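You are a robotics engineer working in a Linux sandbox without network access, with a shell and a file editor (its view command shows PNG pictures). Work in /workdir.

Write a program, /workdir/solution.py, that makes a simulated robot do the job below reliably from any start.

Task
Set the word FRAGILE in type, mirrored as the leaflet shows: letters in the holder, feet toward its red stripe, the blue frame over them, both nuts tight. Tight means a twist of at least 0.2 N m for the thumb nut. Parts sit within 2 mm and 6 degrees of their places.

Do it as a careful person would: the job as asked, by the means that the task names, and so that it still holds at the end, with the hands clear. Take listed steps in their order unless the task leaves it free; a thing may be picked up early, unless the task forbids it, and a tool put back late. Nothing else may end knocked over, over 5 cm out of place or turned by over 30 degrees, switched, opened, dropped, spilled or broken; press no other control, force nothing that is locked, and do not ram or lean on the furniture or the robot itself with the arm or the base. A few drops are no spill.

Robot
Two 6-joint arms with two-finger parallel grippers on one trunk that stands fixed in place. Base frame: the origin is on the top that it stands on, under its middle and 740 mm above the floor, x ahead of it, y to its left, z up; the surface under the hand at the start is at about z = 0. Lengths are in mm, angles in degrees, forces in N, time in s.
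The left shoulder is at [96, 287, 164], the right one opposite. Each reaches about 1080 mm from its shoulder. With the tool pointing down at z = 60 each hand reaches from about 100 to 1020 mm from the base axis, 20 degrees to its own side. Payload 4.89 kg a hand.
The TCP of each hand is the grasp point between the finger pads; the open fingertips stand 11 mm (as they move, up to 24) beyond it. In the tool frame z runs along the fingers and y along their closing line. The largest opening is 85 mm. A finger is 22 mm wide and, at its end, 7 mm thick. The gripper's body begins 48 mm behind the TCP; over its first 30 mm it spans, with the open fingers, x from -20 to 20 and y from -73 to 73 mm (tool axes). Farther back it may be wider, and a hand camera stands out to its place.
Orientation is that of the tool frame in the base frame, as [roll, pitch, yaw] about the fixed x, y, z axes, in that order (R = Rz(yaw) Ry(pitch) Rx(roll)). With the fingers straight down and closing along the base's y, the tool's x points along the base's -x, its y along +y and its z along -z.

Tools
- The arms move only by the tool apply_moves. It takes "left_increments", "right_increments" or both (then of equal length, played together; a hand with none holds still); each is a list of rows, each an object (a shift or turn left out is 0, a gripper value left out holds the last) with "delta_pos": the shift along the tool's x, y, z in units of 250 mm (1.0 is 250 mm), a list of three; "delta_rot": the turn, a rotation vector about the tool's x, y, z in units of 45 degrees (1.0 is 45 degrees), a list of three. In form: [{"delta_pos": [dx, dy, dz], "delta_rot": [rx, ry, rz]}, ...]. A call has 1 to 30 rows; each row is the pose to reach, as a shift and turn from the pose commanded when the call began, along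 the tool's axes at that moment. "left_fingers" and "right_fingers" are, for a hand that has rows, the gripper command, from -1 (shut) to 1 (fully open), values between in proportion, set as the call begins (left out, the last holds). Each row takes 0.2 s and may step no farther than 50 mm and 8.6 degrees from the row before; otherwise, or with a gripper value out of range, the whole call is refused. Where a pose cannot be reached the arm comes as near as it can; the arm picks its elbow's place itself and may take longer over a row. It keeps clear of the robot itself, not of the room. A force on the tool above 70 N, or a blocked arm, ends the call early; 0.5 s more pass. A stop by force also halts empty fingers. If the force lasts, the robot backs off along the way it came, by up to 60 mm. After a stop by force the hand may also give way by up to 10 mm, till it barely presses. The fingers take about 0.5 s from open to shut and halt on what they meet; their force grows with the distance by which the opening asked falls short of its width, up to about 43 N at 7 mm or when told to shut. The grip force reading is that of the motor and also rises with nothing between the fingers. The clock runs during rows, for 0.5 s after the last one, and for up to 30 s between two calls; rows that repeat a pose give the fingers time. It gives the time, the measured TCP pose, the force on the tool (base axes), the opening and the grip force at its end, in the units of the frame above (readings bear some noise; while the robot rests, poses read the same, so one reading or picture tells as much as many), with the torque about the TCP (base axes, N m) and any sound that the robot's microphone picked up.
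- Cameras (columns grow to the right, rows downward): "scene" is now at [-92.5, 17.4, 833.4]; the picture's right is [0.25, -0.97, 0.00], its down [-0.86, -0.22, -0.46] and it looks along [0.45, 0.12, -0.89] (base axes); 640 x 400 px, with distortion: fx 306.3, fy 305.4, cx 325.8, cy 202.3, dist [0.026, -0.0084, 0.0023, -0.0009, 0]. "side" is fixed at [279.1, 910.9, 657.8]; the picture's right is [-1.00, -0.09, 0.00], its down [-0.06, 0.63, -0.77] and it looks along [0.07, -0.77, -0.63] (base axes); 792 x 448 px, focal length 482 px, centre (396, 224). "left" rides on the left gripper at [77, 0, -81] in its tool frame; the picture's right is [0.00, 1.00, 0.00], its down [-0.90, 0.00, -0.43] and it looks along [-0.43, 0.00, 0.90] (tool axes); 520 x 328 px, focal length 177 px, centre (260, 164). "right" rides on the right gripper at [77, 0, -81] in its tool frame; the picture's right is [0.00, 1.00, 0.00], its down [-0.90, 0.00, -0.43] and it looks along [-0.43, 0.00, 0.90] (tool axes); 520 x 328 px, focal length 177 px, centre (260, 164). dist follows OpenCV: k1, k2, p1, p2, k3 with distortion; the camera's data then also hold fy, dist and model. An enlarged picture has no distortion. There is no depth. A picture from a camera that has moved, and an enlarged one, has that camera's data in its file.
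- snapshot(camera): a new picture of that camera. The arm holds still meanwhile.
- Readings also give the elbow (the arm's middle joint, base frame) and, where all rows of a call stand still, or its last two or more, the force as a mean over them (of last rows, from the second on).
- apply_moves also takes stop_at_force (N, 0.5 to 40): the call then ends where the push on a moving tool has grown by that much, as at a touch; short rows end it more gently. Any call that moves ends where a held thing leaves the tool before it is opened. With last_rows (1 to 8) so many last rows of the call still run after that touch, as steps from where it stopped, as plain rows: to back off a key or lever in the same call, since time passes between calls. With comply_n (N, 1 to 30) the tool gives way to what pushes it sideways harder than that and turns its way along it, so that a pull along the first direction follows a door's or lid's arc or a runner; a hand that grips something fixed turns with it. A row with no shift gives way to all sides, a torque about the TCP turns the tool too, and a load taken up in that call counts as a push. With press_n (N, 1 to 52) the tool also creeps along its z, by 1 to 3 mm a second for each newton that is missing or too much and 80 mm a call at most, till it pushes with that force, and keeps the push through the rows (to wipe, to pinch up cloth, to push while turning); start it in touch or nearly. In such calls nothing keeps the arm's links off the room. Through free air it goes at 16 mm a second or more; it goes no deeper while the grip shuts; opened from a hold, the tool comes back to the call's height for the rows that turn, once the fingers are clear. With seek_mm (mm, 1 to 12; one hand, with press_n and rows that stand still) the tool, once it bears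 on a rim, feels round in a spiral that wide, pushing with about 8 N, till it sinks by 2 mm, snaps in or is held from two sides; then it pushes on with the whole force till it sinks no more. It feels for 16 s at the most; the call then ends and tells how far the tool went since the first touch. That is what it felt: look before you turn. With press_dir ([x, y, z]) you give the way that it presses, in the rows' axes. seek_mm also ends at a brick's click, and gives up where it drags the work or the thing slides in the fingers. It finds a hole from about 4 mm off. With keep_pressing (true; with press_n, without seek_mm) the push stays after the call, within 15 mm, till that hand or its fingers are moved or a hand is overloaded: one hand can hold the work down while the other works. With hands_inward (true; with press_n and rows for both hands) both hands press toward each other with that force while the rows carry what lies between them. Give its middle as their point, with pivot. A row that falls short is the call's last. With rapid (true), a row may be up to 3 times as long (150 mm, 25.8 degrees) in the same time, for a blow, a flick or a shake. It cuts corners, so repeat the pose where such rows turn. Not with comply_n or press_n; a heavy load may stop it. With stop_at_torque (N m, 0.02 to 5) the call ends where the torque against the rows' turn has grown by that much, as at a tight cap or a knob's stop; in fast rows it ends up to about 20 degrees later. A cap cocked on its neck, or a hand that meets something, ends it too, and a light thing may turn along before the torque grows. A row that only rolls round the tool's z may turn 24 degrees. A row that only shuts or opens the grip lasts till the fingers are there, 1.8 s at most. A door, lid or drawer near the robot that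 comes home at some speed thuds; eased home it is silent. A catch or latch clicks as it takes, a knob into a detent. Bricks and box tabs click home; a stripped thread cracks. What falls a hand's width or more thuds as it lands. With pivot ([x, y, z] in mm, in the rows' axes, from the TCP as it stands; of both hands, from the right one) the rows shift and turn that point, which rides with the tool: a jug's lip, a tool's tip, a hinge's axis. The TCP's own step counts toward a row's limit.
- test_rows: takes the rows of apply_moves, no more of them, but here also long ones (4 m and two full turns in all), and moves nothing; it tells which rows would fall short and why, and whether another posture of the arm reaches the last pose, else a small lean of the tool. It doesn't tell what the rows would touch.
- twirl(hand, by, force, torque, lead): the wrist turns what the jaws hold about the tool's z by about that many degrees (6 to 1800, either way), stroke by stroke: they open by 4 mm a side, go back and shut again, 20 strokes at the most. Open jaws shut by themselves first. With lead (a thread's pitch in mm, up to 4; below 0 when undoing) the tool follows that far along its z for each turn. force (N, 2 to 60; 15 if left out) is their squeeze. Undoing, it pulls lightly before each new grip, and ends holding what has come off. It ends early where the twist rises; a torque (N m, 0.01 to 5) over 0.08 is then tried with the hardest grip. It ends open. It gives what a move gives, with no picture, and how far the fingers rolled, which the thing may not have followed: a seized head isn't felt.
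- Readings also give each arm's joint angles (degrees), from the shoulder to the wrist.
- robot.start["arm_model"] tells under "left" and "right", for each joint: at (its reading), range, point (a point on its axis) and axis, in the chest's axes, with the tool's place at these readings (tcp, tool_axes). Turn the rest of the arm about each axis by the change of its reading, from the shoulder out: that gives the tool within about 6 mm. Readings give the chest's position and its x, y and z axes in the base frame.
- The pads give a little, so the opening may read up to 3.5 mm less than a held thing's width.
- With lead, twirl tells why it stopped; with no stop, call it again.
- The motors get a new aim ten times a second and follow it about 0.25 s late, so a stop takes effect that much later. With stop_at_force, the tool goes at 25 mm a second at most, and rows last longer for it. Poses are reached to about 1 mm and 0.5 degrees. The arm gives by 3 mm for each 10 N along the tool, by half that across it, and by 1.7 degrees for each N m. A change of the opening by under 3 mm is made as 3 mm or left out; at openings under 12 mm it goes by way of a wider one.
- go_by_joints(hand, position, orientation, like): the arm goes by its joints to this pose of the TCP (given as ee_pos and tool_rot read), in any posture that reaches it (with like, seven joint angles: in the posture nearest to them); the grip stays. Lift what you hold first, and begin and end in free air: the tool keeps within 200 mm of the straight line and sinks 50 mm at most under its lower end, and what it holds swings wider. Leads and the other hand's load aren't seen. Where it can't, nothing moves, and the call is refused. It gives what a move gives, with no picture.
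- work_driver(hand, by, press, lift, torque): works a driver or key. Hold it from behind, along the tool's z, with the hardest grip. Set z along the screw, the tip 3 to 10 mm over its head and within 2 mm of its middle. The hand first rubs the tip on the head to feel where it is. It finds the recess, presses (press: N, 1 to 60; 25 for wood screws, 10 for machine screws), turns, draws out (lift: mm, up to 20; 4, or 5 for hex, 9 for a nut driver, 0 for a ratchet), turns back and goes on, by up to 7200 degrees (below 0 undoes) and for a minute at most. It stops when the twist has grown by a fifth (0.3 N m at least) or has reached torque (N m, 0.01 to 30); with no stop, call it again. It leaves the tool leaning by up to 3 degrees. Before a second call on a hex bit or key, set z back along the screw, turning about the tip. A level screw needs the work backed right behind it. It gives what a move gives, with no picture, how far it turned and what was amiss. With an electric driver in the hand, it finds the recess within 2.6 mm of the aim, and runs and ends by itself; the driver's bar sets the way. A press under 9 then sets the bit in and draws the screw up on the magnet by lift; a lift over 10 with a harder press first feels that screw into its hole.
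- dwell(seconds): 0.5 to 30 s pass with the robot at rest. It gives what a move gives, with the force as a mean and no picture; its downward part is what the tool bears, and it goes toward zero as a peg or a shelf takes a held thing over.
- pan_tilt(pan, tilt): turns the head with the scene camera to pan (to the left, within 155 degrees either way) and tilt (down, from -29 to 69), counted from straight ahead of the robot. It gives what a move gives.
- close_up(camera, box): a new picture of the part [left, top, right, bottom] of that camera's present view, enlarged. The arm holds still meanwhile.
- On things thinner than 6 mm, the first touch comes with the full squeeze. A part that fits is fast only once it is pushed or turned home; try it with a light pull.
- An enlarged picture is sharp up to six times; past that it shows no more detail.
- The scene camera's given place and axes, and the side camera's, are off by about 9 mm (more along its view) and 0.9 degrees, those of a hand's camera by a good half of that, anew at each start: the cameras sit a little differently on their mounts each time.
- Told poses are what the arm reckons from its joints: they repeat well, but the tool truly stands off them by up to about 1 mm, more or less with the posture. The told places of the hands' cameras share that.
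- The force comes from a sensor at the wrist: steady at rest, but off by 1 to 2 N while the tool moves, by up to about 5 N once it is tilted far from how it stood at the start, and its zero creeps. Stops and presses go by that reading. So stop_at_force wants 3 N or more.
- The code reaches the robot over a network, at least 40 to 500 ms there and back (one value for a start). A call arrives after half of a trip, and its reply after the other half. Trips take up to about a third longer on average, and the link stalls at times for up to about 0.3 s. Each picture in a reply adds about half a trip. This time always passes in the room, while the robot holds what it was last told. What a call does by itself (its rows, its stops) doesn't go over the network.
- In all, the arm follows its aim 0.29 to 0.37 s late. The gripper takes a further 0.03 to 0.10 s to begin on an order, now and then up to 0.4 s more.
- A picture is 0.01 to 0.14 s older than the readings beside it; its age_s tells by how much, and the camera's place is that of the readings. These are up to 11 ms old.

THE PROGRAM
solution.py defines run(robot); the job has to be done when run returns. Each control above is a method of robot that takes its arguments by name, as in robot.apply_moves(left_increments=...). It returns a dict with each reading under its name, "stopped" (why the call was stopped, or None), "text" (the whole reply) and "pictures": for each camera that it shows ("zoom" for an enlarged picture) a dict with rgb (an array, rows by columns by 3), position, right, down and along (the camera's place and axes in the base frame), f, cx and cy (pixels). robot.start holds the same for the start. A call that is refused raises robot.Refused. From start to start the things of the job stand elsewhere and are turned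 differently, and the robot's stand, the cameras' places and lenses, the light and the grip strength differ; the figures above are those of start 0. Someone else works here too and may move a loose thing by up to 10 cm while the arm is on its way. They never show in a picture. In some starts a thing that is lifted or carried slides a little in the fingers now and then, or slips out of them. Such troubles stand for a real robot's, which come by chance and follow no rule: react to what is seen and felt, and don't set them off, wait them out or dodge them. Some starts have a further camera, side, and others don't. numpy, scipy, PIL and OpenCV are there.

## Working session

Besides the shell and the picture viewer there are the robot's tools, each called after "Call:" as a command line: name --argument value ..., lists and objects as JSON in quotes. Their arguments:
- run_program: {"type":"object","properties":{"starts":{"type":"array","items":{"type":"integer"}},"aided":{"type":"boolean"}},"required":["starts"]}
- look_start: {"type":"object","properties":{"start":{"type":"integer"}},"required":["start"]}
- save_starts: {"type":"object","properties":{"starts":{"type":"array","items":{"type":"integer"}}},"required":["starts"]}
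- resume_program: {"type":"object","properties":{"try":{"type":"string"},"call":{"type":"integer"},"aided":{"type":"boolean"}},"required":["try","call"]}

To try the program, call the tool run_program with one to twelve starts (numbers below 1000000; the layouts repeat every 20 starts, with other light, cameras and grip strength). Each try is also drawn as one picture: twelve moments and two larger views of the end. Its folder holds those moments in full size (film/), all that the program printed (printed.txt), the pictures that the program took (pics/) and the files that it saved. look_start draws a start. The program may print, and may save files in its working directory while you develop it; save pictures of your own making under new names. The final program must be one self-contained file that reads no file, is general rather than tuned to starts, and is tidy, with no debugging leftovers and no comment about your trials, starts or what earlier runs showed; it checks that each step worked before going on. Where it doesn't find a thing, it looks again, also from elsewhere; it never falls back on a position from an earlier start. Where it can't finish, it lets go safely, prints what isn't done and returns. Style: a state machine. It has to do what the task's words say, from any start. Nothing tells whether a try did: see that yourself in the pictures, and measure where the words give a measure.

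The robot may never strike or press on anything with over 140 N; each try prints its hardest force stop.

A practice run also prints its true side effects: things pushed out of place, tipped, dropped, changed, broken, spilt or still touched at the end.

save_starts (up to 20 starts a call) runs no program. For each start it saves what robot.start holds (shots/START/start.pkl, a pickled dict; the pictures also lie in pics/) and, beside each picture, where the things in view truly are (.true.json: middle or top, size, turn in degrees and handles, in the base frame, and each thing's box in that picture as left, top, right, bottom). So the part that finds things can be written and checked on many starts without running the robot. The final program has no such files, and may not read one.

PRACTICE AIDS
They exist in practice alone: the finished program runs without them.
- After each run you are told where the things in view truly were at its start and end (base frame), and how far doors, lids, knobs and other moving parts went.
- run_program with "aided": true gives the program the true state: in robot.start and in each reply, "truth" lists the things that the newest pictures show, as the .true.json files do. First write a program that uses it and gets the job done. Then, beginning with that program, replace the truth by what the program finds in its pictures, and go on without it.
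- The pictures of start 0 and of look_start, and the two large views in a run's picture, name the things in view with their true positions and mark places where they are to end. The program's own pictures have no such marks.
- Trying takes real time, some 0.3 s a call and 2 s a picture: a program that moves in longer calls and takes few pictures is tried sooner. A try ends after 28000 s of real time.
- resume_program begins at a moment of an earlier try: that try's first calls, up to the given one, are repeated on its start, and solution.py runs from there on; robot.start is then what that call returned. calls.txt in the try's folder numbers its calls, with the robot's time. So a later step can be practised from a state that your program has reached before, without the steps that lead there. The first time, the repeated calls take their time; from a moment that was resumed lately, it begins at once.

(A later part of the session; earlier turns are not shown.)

View /tmp/v/a.png

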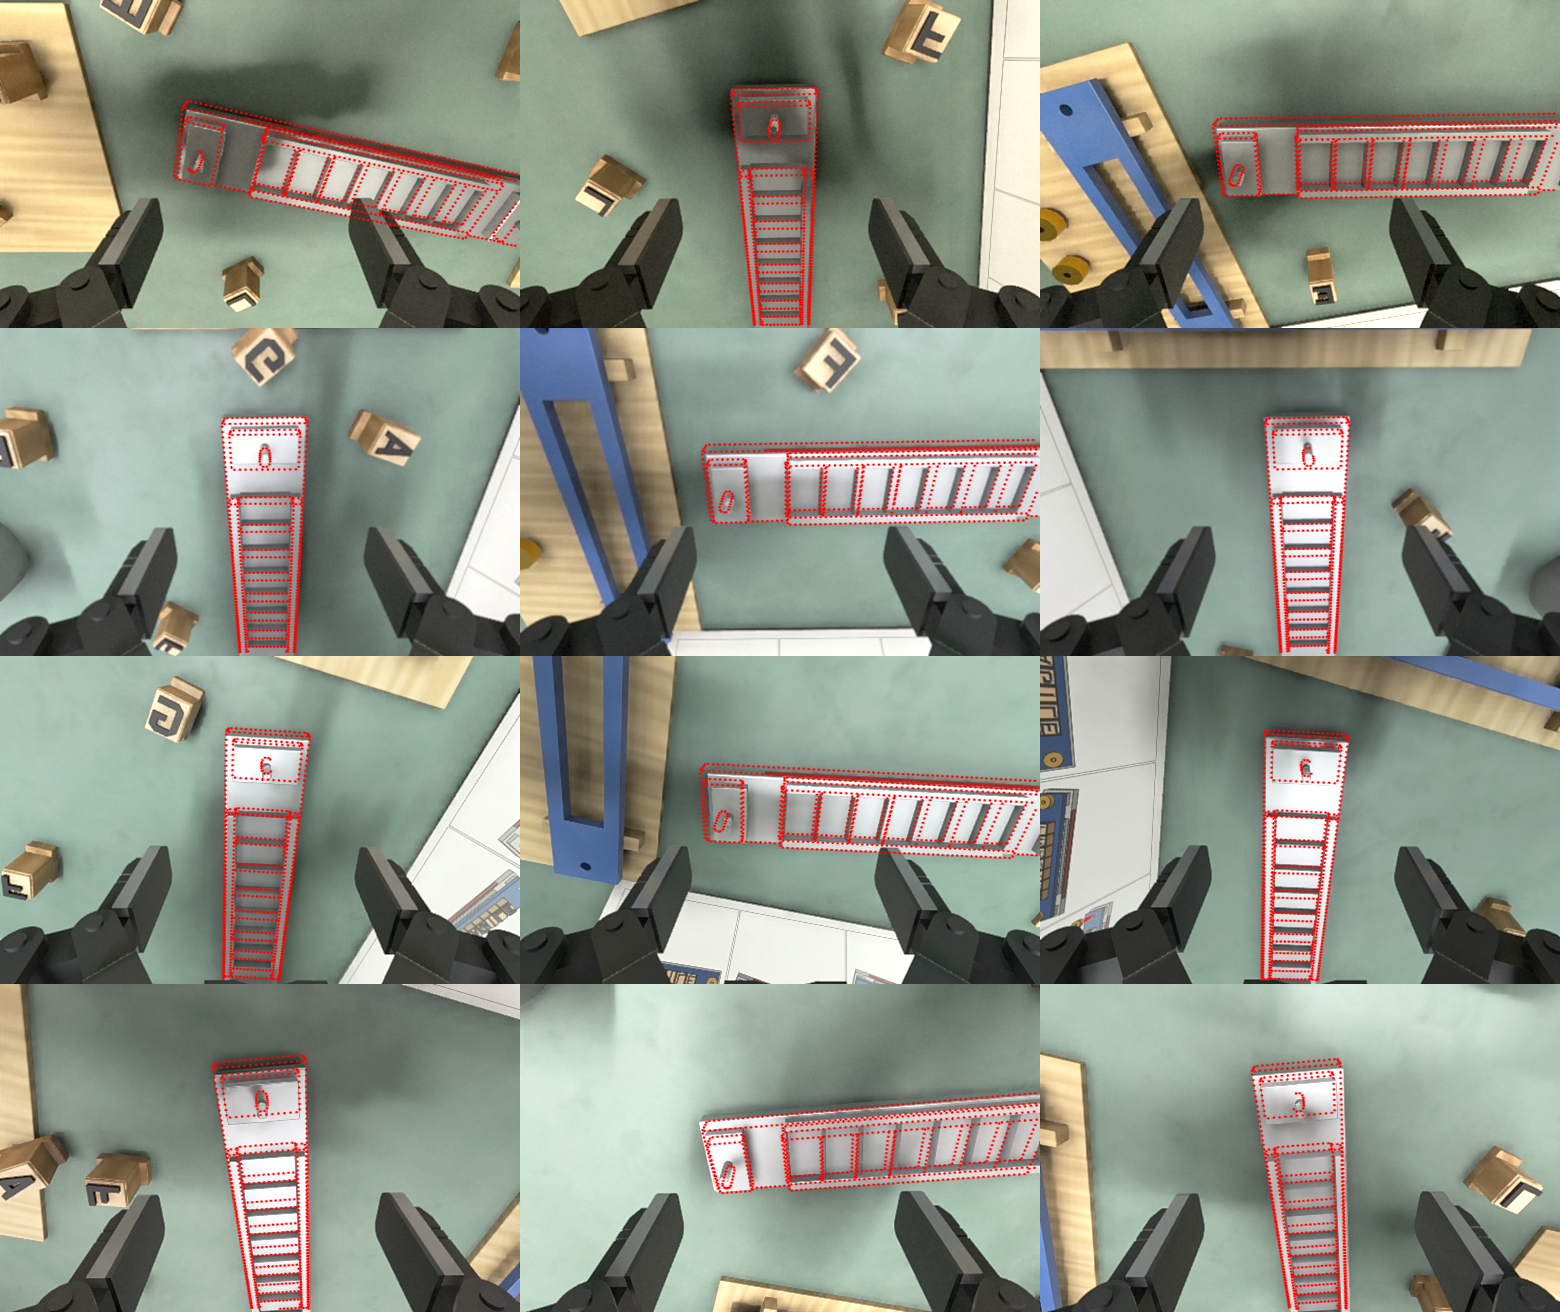

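```bash
cd /workdir; ls; ls dev dev/parts runs; wc -l dev/parts/*
```

```text
dev
pics
runs
shots
solution.py
start0
dev:
base.py
data
ds.py
g1.py
g2.py
g3.py
geo.py
kin.py
mont.py
ortho.py
parts
t1.py
t2.py
t3.py
t4.py
truth.py
x1.py
x1run.py
x2run.py
x3run.py
x4run.py

dev/parts:
00_head.py
10_poses.py
20_camera.py
30_shapes.py
32_match.py
34_overview.py
50_arm.py

runs:
002_start0
003_start0
005_start0
006_start0
007_start2
008_start0
009_start0
010_start21
010_start22
010_start26
010_start28
010_start30
010_start39
011_start0
012_start0
013_start0
014_start101
014_start108
014_start110
014_start115
015_start101
016_start100
016_start102
016_start103
016_start104
016_start105
016_start106
016_start107
016_start109
016_start111
016_start112
016_start113
016_start116
   19 dev/parts/00_head.py
   66 dev/parts/10_poses.py
   72 dev/parts/20_camera.py
  117 dev/parts/30_shapes.py
  153 dev/parts/32_match.py
   78 dev/parts/34_overview.py
  198 dev/parts/50_arm.py
  703 total
```

```bash
cd /workdir/dev/parts; cat 00_head.py 10_poses.py 20_camera.py 30_shapes.py
```

```text
"""Sets FRAGILE in the type holder, lays the frame over it and tightens both thumb nuts.

Lengths are in mm, angles in degrees, and poses are 4 x 4 matrices in the base frame.
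"""
import itertools
from dataclasses import dataclass, field

import cv2
import numpy as np
from scipy import ndimage
from scipy.optimize import least_squares
from scipy.spatial import ConvexHull
from scipy.spatial.transform import Rotation

WORD = 'FRAGILE'
X, Y, Z = np.eye(3)
inv = np.linalg.inv


# ---------------------------------------------------------------- poses

def length(v):
    return np.linalg.norm(v, axis=-1)


def unit(v):
    return v / np.maximum(length(v), 1e-12)[..., None]


def cross(a, b):
    return np.array([a[1] * b[2] - a[2] * b[1], a[2] * b[0] - a[0] * b[2], a[0] * b[1] - a[1] * b[0]])


def shift(x=0.0, y=0.0, z=0.0):
    pose = np.eye(4)
    pose[:3, 3] = x, y, z
    return pose


def twist(step):
    """The pose of a shift (first three values) and a rotation vector (last three)."""
    pose = shift(*step[:3])
    pose[:3, :3] = cv2.Rodrigues(np.radians(step[3:]))[0]
    return pose


def untwist(pose):
    return np.r_[pose[:3, 3], Rotation.from_matrix(pose[:3, :3]).as_rotvec(degrees=True)]


def turn(axis, degrees):
    return twist(np.r_[0, 0, 0, axis * float(degrees)])


def axes(x, z, origin):
    """The pose with this z axis and an x axis as near as may be to the one given."""
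    y = unit(cross(z, x))
    pose = shift(*origin)
    pose[:3, :3] = np.column_stack([cross(y, z), y, z])
    return pose


def moved(pose, points):
    return np.asarray(points) @ pose[:3, :3].T + pose[:3, 3]


def gap(a, b):
    """Distance and angle between two poses."""
    step = inv(a) @ b
    return length(step[:3, 3]), np.degrees(np.arccos(np.clip((np.trace(step) - 2) / 2, -1, 1)))


def angle(a, b):
    return np.degrees(np.arccos(np.clip(a @ b, -1, 1)))


def level(degrees):
    return np.array([np.cos(np.radians(degrees)), np.sin(np.radians(degrees)), 0.0])


def raised(pose, height):
    """The pose, lifted to this height if it is lower."""
    return shift(z=max(0.0, height - pose[2, 3])) @ pose


# ---------------------------------------------------------------- cameras

def camera_pose(picture):
    return axes(np.asarray(picture['right']), unit(np.asarray(picture['along'])), picture['position'])


class Camera:
    """A camera that rides on something; `error` is how it truly sits against the place that it tells."""

    def __init__(self, robot, name, carrier):
        self.robot, self.name, self.carrier = robot, name, carrier
        picture = robot.snapshot(camera=name)['pictures'][name]
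        self.size = np.array(picture['rgb'].shape[1::-1], float)
        self.focal, self.centre = picture['f'], np.array([picture['cx'], picture['cy']])
        self.mount = inv(carrier()) @ camera_pose(picture)
        self.error = np.eye(4)

    def pixels(self, points):
        local = moved(inv(self.carrier() @ self.mount @ self.error), points)
        return self.centre + self.focal * local[..., :2] / np.maximum(local[..., 2:], 1)

    def enlarge(self, pixel, zoom):
        size = self.size / np.clip(zoom, 1.01, 6)
        corner = np.clip(pixel - size / 2, 0, self.size - size - 0.01)
        reply = self.robot.close_up(camera=self.name, box=np.r_[corner, corner + size].tolist())
        picture = reply['pictures']['zoom']
        return View(picture['rgb'], camera_pose(picture), picture['f'], (picture['cx'], picture['cy']), self)

    def look(self, point, zoom):
        return self.enlarge(self.pixels(point), zoom)


class View:
    """A picture without distortion and the pose of its camera (x right, y down, z along the view)."""

    def __init__(self, rgb, told, focal, centre, camera):
        self.told, self.focal, self.centre, self.camera = told, focal, np.asarray(centre), camera
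        self.size = np.array(rgb.shape[1::-1])
        self.tones = cv2.GaussianBlur(np.log(rgb.astype(np.float32) + 6), (0, 0), 0.8)

    @property
    def pose(self):
        return self.told @ self.camera.error

    @property
    def eye(self):
        return self.pose[:3, 3]

    def pixels(self, points):
        local = moved(inv(self.pose), points)
        return self.centre + self.focal * local[..., :2] / np.maximum(local[..., 2:], 1)

    def margin(self, points):
        """How far inside the picture the points lie, in pixels."""
        return (self.size / 2 - np.abs(self.pixels(points) - self.size / 2)).min(-1)

    def sample(self, points):
        """Logarithmic colours seen at a grid of points."""
        where = (self.pixels(points) - 0.5).astype(np.float32)
        return cv2.remap(self.tones, where, None, cv2.INTER_LINEAR, borderMode=cv2.BORDER_REPLICATE)

    def onto(self, points, height):
        """Where the lines of sight through the points meet this height."""
        eye = self.eye
        return eye + (points - eye) * (height - eye[2]) / (points[..., 2:] - eye[2])


def grid(xs, ys, z=0.0):
    """Points with x along the first index and y along the second."""
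    return np.stack(np.broadcast_arrays(np.asarray(xs, float)[:, None], np.asarray(ys, float)[None], z), -1)


# ---------------------------------------------------------------- shapes

BRONZE, BRASS, STEEL, STUD, DIVIDER, BLUE, BLACK = range(7)
CREASES = np.array([0.6, 0.4, 0.5, 0.0, 0.2, 0.5, 0.0])    # how well an edge shows between two faces of one stuff

PITCH, FLOOR, PAD_TOP, STUD_PLACE, STUD_TOP = 24.0, 14.0, 23.0, 123.0, 40.0
PLATE_TOP, LETTER_HEIGHT, FRAME_HEIGHT, NUT_HEIGHT, BOARD_HEIGHT = 33.0, 36.0, 8.0, 13.0, 6.0


def oblong(x0, x1, y0, y1):
    return [(x0, y0), (x1, y0), (x1, y1), (x0, y1)]


def ring(radius, x=0.0, sides=12):
    return [radius * level(360 * k / sides)[:2] + (x, 0) for k in range(sides)]


def prism(outline, bottom, top, stuff):
    return np.array([(x, y, z) for z in (bottom, top) for x, y in outline], float), stuff


class Shape:
    """Convex solids, each given as (corners, stuff), with points along their edges."""

    def __init__(self, solids, spacing=2.0):
        self.solids = solids
        self.corners = np.vstack([corners for corners, _ in solids])
        self.middle = (self.corners.min(0) + self.corners.max(0)) / 2
        self.stuffs = np.array([stuff for _, stuff in solids])
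        faces, samples = [], []
        for corners, _ in solids:
            planes = np.unique(np.round(ConvexHull(corners).equations, 5), axis=0)
            faces.append(planes)
            on = (np.abs(corners @ planes[:, :3].T + planes[:, 3]) < 0.01).astype(int)
            for a, b in corners[np.argwhere(np.triu(on @ on.T, 1) >= 2)]:
                count = int(round(length(b - a) / spacing + 0.15))
                samples += [np.r_[a + (b - a) * (k + 0.5) / count, (b - a) / count] for k in range(count)]
        self.planes = np.array([np.resize(planes, (max(map(len, faces)), 4)) for planes in faces])
        self.points, self.steps = np.hsplit(np.array(samples), 2)

    def placed(self, pose):
        return [(moved(pose, corners), stuff) for corners, stuff in self.solids]

    def strike(self, eye, targets):
        """Where rays from the eye through the targets first meet it: share of the way, stuff and normal."""
        normals = self.planes[..., :3].astype(np.float32)
        rate = ((targets - eye).astype(np.float32) @ normals.reshape(-1, 3).T).reshape(-1, *normals.shape[:2])
        share = -(normals @ eye + self.planes[..., 3]).astype(np.float32) / np.where(rate == 0, 1e-9, rate)
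        entries = np.where(rate < 0, share, 0)
        entry = entries.max(2)
        entry[(entry > np.where(rate < 0, 9, share).min(2)) | (entry <= 0)] = 9
        rays, solid = np.arange(len(targets)), entry.argmin(1)
        share = entry[rays, solid]
        return share, np.where(share < 9, self.stuffs[solid], -1), normals[solid, entries[rays, solid].argmax(1)]

    def outline(self, pose, view, screens=()):
        """Edge points that show in the view, their steps along the edge, and their weights."""
        eye = moved(inv(pose), view.eye)
        inside = view.margin(moved(pose, self.points)) > 3
        points, steps = self.points[inside], self.steps[inside]
        aside = np.cross(steps, unit(points - eye))
        (near, stuff, normal), (near2, stuff2, normal2) = (
            self.strike(eye, points + side * unit(aside)) for side in (-0.12, 0.12))
        distance = length(points - eye)
        crease = ((normal * normal2).sum(1) < 0.8) | (np.abs(near - near2) * distance > 3)
        weights = np.where(stuff != stuff2, 1, crease * CREASES[stuff]) * length(aside)
        weights *= np.abs(np.minimum(near, near2) - 1) * distance < 1.2
        for shape, place in screens:
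            weights *= shape.strike(moved(inv(place), view.eye), moved(inv(place) @ pose, points))[0] > 1
        return points[weights > 0.1], steps[weights > 0.1], weights[weights > 0.1]


STEM, MIDDLE_STEM = oblong(4, 8, -10, 10), oblong(-2, 2, -10, 10)
TOP_BAR, MIDDLE_BAR, FOOT_BAR = oblong(-8, 8, 6, 10), oblong(-5, 8, -2, 2), oblong(-8, 8, -10, -6)
BOWL = [oblong(-4, 8, 6, 10), oblong(-4, 8, -2, 2), [(-4, 10), (-8, 7), (-8, 1), (-4, -2)]]
GLYPHS = {    # mirrored, as they stand on the type
    'F': [STEM, TOP_BAR, MIDDLE_BAR],
    'R': [STEM, *BOWL, [(-4.2, -2), (-0.3, -2), (-4, -10), (-8, -10)]],
    'A': [[(-8, -10), (-2, 10), (2, 10), (-4, -10)], [(8, -10), (2, 10), (-2, 10), (4, -10)], oblong(-4, 4, -6, -2)],
    'G': [oblong(-7, 4, 6, 10), [(4, 10), (8, 6.5), (8, -6.5), (4, -10)], oblong(-4, 4, -10, -6),
          [(-4, -10), (-8, -7), (-8, 1), (-4, 1)], oblong(-5, 0, -2.2, 1)],
    'I': [MIDDLE_STEM],
    'L': [STEM, FOOT_BAR],
    'E': [STEM, TOP_BAR, MIDDLE_BAR, FOOT_BAR],
    'P': [STEM, *BOWL],
    'T': [MIDDLE_STEM, TOP_BAR],
}
TYPE_BODY = [prism(oblong(-10.4, 10.4, -17.9, 17.9), 0, 8, BRONZE), prism(oblong(-10.4, 10.4, -13, 13), 8, 32.4, BRONZE)]
SHAPES = {name: Shape(TYPE_BODY + [prism(stroke, 32.4, LETTER_HEIGHT, BLACK) for stroke in strokes])
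          for name, strokes in GLYPHS.items()}
SHAPES['letter'] = Shape(TYPE_BODY)
SHAPES['nut'] = Shape([prism(ring(13), 4, NUT_HEIGHT, BRASS), prism(ring(7), 0, 4, BRASS),
                       prism(ring(3.2), -0.05, NUT_HEIGHT + 0.05, BLACK)])
SHAPES['frame'] = Shape([solid for s in (-1, 1) for solid in (
    prism(oblong(-136, 136, s * 14, s * 24), 0, FRAME_HEIGHT, BLUE),
    prism(oblong(s * 84, s * 136, -15, 15), 0, FRAME_HEIGHT, BLUE),
    prism(ring(4, s * STUD_PLACE), -0.05, FRAME_HEIGHT + 0.05, BLACK))], 3.0)


def holder_solids():
    """The holder: x runs along it and its red stripe is on the side toward -y."""
    solids = [prism(oblong(-138.8, 138.8, -26.9, 26.9), 0, FLOOR, STEEL)]
    for s in (-1, 1):
        solids.append(prism(oblong(s * 111.1, s * 134.5, -21.5, 21.5), FLOOR, PAD_TOP, STEEL))
        rail = ((18.25, FLOOR), (25.3, FLOOR), (25.3, 21.4), (19.4, 21.4), (18.25, 19))
        solids.append((np.array([(x, s * y, z) for x in (-83.9, 83.9) for y, z in rail]), STEEL))
        stud = ((3, PAD_TOP), (3, STUD_TOP - 1), (2.1, STUD_TOP))
        solids.append((np.array([(*spot, z) for radius, z in stud for spot in ring(radius, s * STUD_PLACE, 8)]), STUD))
    for k in range(len(WORD) + 1):
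        roof = ((-1.2, FLOOR), (1.2, FLOOR), (1.2, 19), (0, 20.9), (-1.2, 19))
        solids.append((np.array([((k - 3.5) * PITCH + x, y, z) for y in (-19, 19) for x, z in roof]), DIVIDER))
    return solids


SHAPES['holder'] = Shape(holder_solids(), 3.5)
```

```bash
cd /workdir/dev/parts; cat 32_match.py 34_overview.py
```

```text
# ---------------------------------------------------------------- matching shapes to pictures

LEVEL = (5, 5, 0.01, 0.01, 0.01, 3)    # the spread of something that lies flat on the table


def edge_offsets(view, points, steps, reach):
    """For edge points in the base frame: the picture's normals, the nearest good edge along them and its strength."""
    pixels = view.pixels(points)
    along = unit(view.pixels(points + 0.05 * steps) - pixels)
    normals = along[:, ::-1] * (1, -1)
    scale = view.focal / moved(inv(view.pose), points)[:, 2]
    span = np.maximum(reach * scale, 1.5)
    offsets = np.arange(-np.ceil(span.max()) - 1, np.ceil(span.max()) + 1.1, 0.5)
    line = pixels[:, None] + normals[:, None] * offsets[:, None] - 0.5
    profile = sum(cv2.remap(view.tones, (line + side * along[:, None]).astype(np.float32), None, cv2.INTER_LINEAR,
                            borderMode=cv2.BORDER_REPLICATE) for side in (-1.5, 0, 1.5)) / 3
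    slope = length(profile[:, 2:] - profile[:, :-2])
    before, here, after = slope[:, :-2], slope[:, 1:-1], slope[:, 2:]
    peaks = offsets[2:-2] + 0.25 * np.clip((before - after) / np.minimum(before - 2 * here + after, -1e-6), -1, 1)
    strength = here ** 2 / (here ** 2 + 0.05 ** 2) * (here > before) * (here >= after)
    merit = strength * here ** 0.25 * np.exp(-0.5 * (peaks / (0.6 * span[:, None])) ** 2)
    rows, best = np.arange(len(points)), merit.argmax(1)
    offset = peaks[rows, best]
    return normals, pixels + normals * offset[:, None], offset / scale, strength[rows, best] * (np.abs(offset) < span)


@dataclass
class Fit:
    pose: np.ndarray
    share: float       # of the edges that should show, the share that does
    evidence: float    # the length of edges that show, less a charge for those that don't


def fit(shape, pose, views, spread, reaches=(2.5, 1.5, 1.0, 0.7), basis=np.eye(4), camera=None, screens=None):
    """Moves a shape onto the edges in the views.

    `spread` is how far it may be off along and about the axes of `basis`. A camera, if given, is corrected as well.
    """
    pivot = np.array(basis)
    pivot[:3, 3] = moved(pose, shape.middle)
    start, state = pose, np.zeros(12)
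    mounted = untwist(camera.error) if camera else np.zeros(6)
    stiffness = 1 / np.r_[spread, [5, 5, 5, 0.6, 0.6, 0.6] if camera else [1e-4] * 6] ** 2
    state[6:], outlines = mounted, []
    for count, reach in enumerate(reaches):
        if count % 2 == 0:
            outlines = [(view, *shape.outline(pose, view, screens(view) if screens else ())) for view in views]
            outlines = [outline for outline in outlines if len(outline[1]) > 3]
        if not outlines:
            return Fit(pose, 0.0, 0.0)
        slopes, misses, weights = [], [], []
        for view, points, steps, weight in outlines:
            points, eye = moved(pose, points), view.pose
            normals, _, offset, strength = edge_offsets(view, points, steps @ pose[:3, :3].T, reach)
            seen = moved(inv(eye), points)
            push = np.c_[normals, -(normals * seen[:, :2]).sum(1) / seen[:, 2]]
            local = push @ eye[:3, :3].T @ pivot[:3, :3]
            arm = (points - moved(pose, shape.middle)) @ pivot[:3, :3]
            slopes.append(np.c_[local, np.radians(np.cross(arm, local)), -push, -np.radians(np.cross(seen, push))])
            misses.append(offset)
            weights.append(weight * strength)
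        slopes, misses, weights = np.vstack(slopes), np.concatenate(misses), np.concatenate(weights)
        step = np.zeros(12)
        for tolerance in (0.8, 0.5, 0.3, 0.3):
            trust = 2 * weights / (1 + ((misses - slopes @ step) / (tolerance * reach)) ** 2)
            step = np.linalg.solve(slopes.T * trust @ slopes + np.diag(stiffness),
                                   slopes.T * trust @ misses - stiffness * state)
        state += step
        pose = pivot @ twist(state[:6]) @ inv(pivot) @ start
        if camera:
            camera.error = twist(state[6:])
    shown = (weights * np.exp(-0.5 * ((misses - slopes @ step) / 0.45) ** 2)).sum()
    expected = sum(outline[3].sum() for outline in outlines)
    return Fit(pose, shown / expected, (shown - 0.35 * expected) / len(outlines))


class Patch:
    """A view laid onto a level square, with maps of how clearly edges run there in each of twelve directions."""

    def __init__(self, view, centre, half, scale):
        self.view, self.centre, self.half, self.scale = view, centre, half, scale
        span = np.arange(-half, half, 1 / scale)
        points = grid(span, span) + centre
        self.tones = view.sample(points)
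        dx, dy = np.gradient(cv2.GaussianBlur(self.tones, (0, 0), 0.8), axis=(0, 1))
        total = (dx * dx + dy * dy).sum(2)
        facing = ((dx * dx - dy * dy) + 2j * dx * dy).sum(2) / (total + 1e-9)
        clear = total / (total + 0.06 ** 2) * (view.margin(points) > 2)
        maps = [clear * np.maximum(-(facing * np.exp(-2j * np.pi * k / 12)).real, 0) ** 3 for k in range(12)]
        self.maps = [edges - 0.6 * cv2.blur(edges, (15, 15)) - 0.08 for edges in maps]

    def cells(self, points):
        return ((self.view.onto(points, self.centre[2]) - self.centre)[:, :2] + self.half) * self.scale

    def slide(self, guesses, reach):
        """Slides each guess (shape, pose, screens) over the patch; gives its best score and pose."""
        side = int(reach * self.scale)
        maps = np.pad(np.array(self.maps, np.float32), ((0, 0), (side, side), (side, side)))
        windows = np.lib.stride_tricks.sliding_window_view(maps, (2 * side + 1,) * 2, (1, 2))
        results = []
        for shape, pose, screens in guesses:
            points, steps, weights = shape.outline(pose, self.view, screens)
            cells = self.cells(moved(pose, points))
            along = self.cells(moved(pose, points + steps)) - cells
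            ways = np.round(np.arctan2(along[:, 1], along[:, 0]) * 12 / np.pi).astype(int) % 12
            i, j = np.clip(np.round(cells).astype(int), 0, len(self.tones) - 1).T
            scores = np.tensordot(weights.astype(np.float32), windows[ways, i, j], 1)
            best = np.array(np.unravel_index(scores.argmax(), scores.shape))
            results.append((scores.max(), shift(*(best - side) / self.scale) @ pose))
        return results


def locate(shape, pose, view, reach, turns=(0,), screens=(), spread=(4, 4, 3, 1, 1, 2)):
    """Finds a long shape in one view within reach of a pose."""
    patch = Patch(view, moved(pose, shape.middle), 160 + reach, 1.2)
    for radius, ways in ((reach, turns), (4, (-1, -0.5, 0, 0.5, 1))):
        guesses = [(shape, pose @ turn(Z, way), screens) for way in ways]
        pose = max(patch.slide(guesses, radius), key=lambda result: result[0])[1]
    return fit(shape, pose, [view], spread, (2, 1.5, 1, 0.7), screens=lambda _: screens)


def calibrate(camera, shape, pose, views):
    """Finds the holder and how the camera truly sits, from views of it taken all round."""
    targets = []
    for view in views:
        found = locate(shape, pose, view, 40, np.arange(-4.5, 5, 1.5), spread=(8, 8, 8, 2, 2, 3))
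        points = shape.outline(found.pose, view)[0][::12]
        if found.share > 0.25:
            targets.append((view, points, view.pixels(moved(found.pose, points))))

    def guess(values):
        camera.error = twist(values[3:])
        return pose @ twist(np.r_[values[:2], 0, 0, 0, values[2]])

    def misses(values):
        place = guess(values)
        return np.concatenate([values[3:] / [5, 5, 5, 0.6, 0.6, 0.6]] + [
            (view.pixels(moved(place, points)) - pixels).ravel() / 3 for view, points, pixels in targets])

    pose = guess(least_squares(misses, np.zeros(9), loss='soft_l1').x)
    return fit(shape, pose, views, LEVEL, (2, 1.5, 1, 1, 0.7, 0.7), camera=camera)


def stripe_redness(pose, views):
    """How red the holder's side toward -y is, or None if no view shows that side."""
    points = moved(pose, grid(range(-80, 81, 8), [0]) + [0, -27, 6])
    tones = []
    for view in views:
        showing = (view.margin(points) > 3) & (unit(view.eye - points) @ -pose[:3, 1] > 0.12)
        tones += list(view.sample(points)[showing])
    return np.median(np.array(tones) @ [1, -1, 0]) if len(tones) > 3 else None


# ---------------------------------------------------------------- the table from above

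class Overview:
    """Views laid side by side onto the table top, sorted by colour."""
    STEP = 2.0
    POINTS = grid(np.arange(-40, 720, STEP), np.arange(-560, 680, STEP))

    def __init__(self, views):
        self.views = views
        margins = np.array([view.margin(self.POINTS[::4, ::4]) for view in views]).repeat(4, 1).repeat(4, 2)
        self.source, seen = margins.argmax(0), margins.max(0) > 8
        tones = np.zeros(self.POINTS.shape, np.float32)
        for k, view in enumerate(views):
            own = self.source == k
            for box in ndimage.find_objects(own.astype(int)):
                tones[box][own[box]] = view.sample(self.POINTS[box])[own[box]]
        red, green, blue = np.moveaxis(cv2.GaussianBlur(tones, (0, 0), 0.8), 2, 0)
        table = seen & (red - green < np.percentile((red - green)[seen], 45))
        warmth, yellow = (tint - np.median(tint[table]) for tint in (red - green, green - blue))
        self.blue = seen & (yellow < -0.33) & (warmth < 0.05)
        self.warm = seen & (warmth > 0.1) & (warmth + yellow > 0.22)
        self.pale = seen & (warmth > 0.08) & ~self.warm
        self.table = seen & (np.abs(warmth) <= 0.08) & (np.abs(yellow) < 0.15)
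        shade = cv2.morphologyEx(np.where(seen, blue, 0), cv2.MORPH_BLACKHAT, self.disc(64))
        self.spots = np.minimum(shade, 1.2) * cv2.dilate(np.uint8(self.warm), self.disc(10))

    def disc(self, width):
        return cv2.getStructuringElement(cv2.MORPH_ELLIPSE, (int(width / self.STEP) | 1,) * 2)

    def opened(self, mask, width):
        return cv2.morphologyEx(np.uint8(mask), cv2.MORPH_OPEN, np.ones((int(width / self.STEP) | 1,) * 2)) > 0

    def cell(self, points):
        cells = np.round((np.asarray(points)[..., :2] - self.POINTS[0, 0, :2]) / self.STEP).astype(int)
        return tuple(np.moveaxis(np.clip(cells, 0, np.array(self.source.shape) - 1), -1, 0))

    def view_of(self, point):
        return self.views[self.source[self.cell(point)]]

    def covered(self, corners, grow):
        """The part of the table that a convex thing hides."""
        feet = self.view_of(corners.mean(0)).onto(corners, 0)
        hull = cv2.convexHull(np.int32((feet[:, :2] - self.POINTS[0, 0, :2])[:, ::-1] / self.STEP))
        return cv2.dilate(cv2.fillConvexPoly(np.zeros(self.source.shape, np.uint8), hull, 1), self.disc(2 * grow)) > 0

    def best_place(self, mask, boxes, yaws, height):
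        """Where weighted boxes (weight, x0, x1, y0, y1) gather the most of a mask: the score and the pose."""
        step, side = 4.0, 380
        middle = self.POINTS.mean((0, 1))
        coarse = cv2.blur(np.float32(mask), (3, 3))
        best = -np.inf, None
        for yaw in yaws:
            corner = shift(*middle) @ turn(Z, yaw) @ shift(-step * side / 2, -step * side / 2)
            onto = np.c_[corner[:2, :2] * step, corner[:2, 3] - self.POINTS[0, 0, :2]][::-1, [1, 0, 2]] / self.STEP
            turned = cv2.warpAffine(coarse, onto, (side, side), flags=cv2.INTER_LINEAR | cv2.WARP_INVERSE_MAP)
            score = sum(weight * np.roll(cv2.blur(turned, (round((y1 - y0) / step) | 1, round((x1 - x0) / step) | 1)),
                                         (-round((x0 + x1) / 2 / step), -round((y0 + y1) / 2 / step)), (0, 1))
                        for weight, x0, x1, y0, y1 in boxes)
            if score.max() > best[0]:
                best = score.max(), corner @ shift(*step * np.array(np.unravel_index(score.argmax(), score.shape)))
        score, pose = best
        pose[:2, 3] = self.view_of(pose[:3, 3]).onto(pose[:3, 3], height)[:2]
        return score, pose

    def bar(self, mask, half_length, half_width, height):
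        """The place of a long thing that lies free."""
        boxes = [(1, -half_length, half_length, -half_width, half_width)]
        for s in (-1, 1):
            boxes.append((-0.35, -half_length, half_length, *sorted((s * (half_width + 6), s * (half_width + 26)))))
            boxes.append((-0.1, *sorted((s * (half_length + 2), s * (half_length + 18))), -half_width, half_width))
        return self.best_place(mask, boxes, range(0, 180, 3), height)

    def leaflet(self):
        """The middle of the leaflet's foot, with x pointing behind it."""
        boxes = [(1, 0, 40, -205, 205), (-0.8, -36, -4, -205, 205), (-0.15, 0, 40, 225, 255), (-0.15, 0, 40, -255, -225)]
        return self.best_place(self.pale, boxes, range(-40, 41, 2), 0)
```

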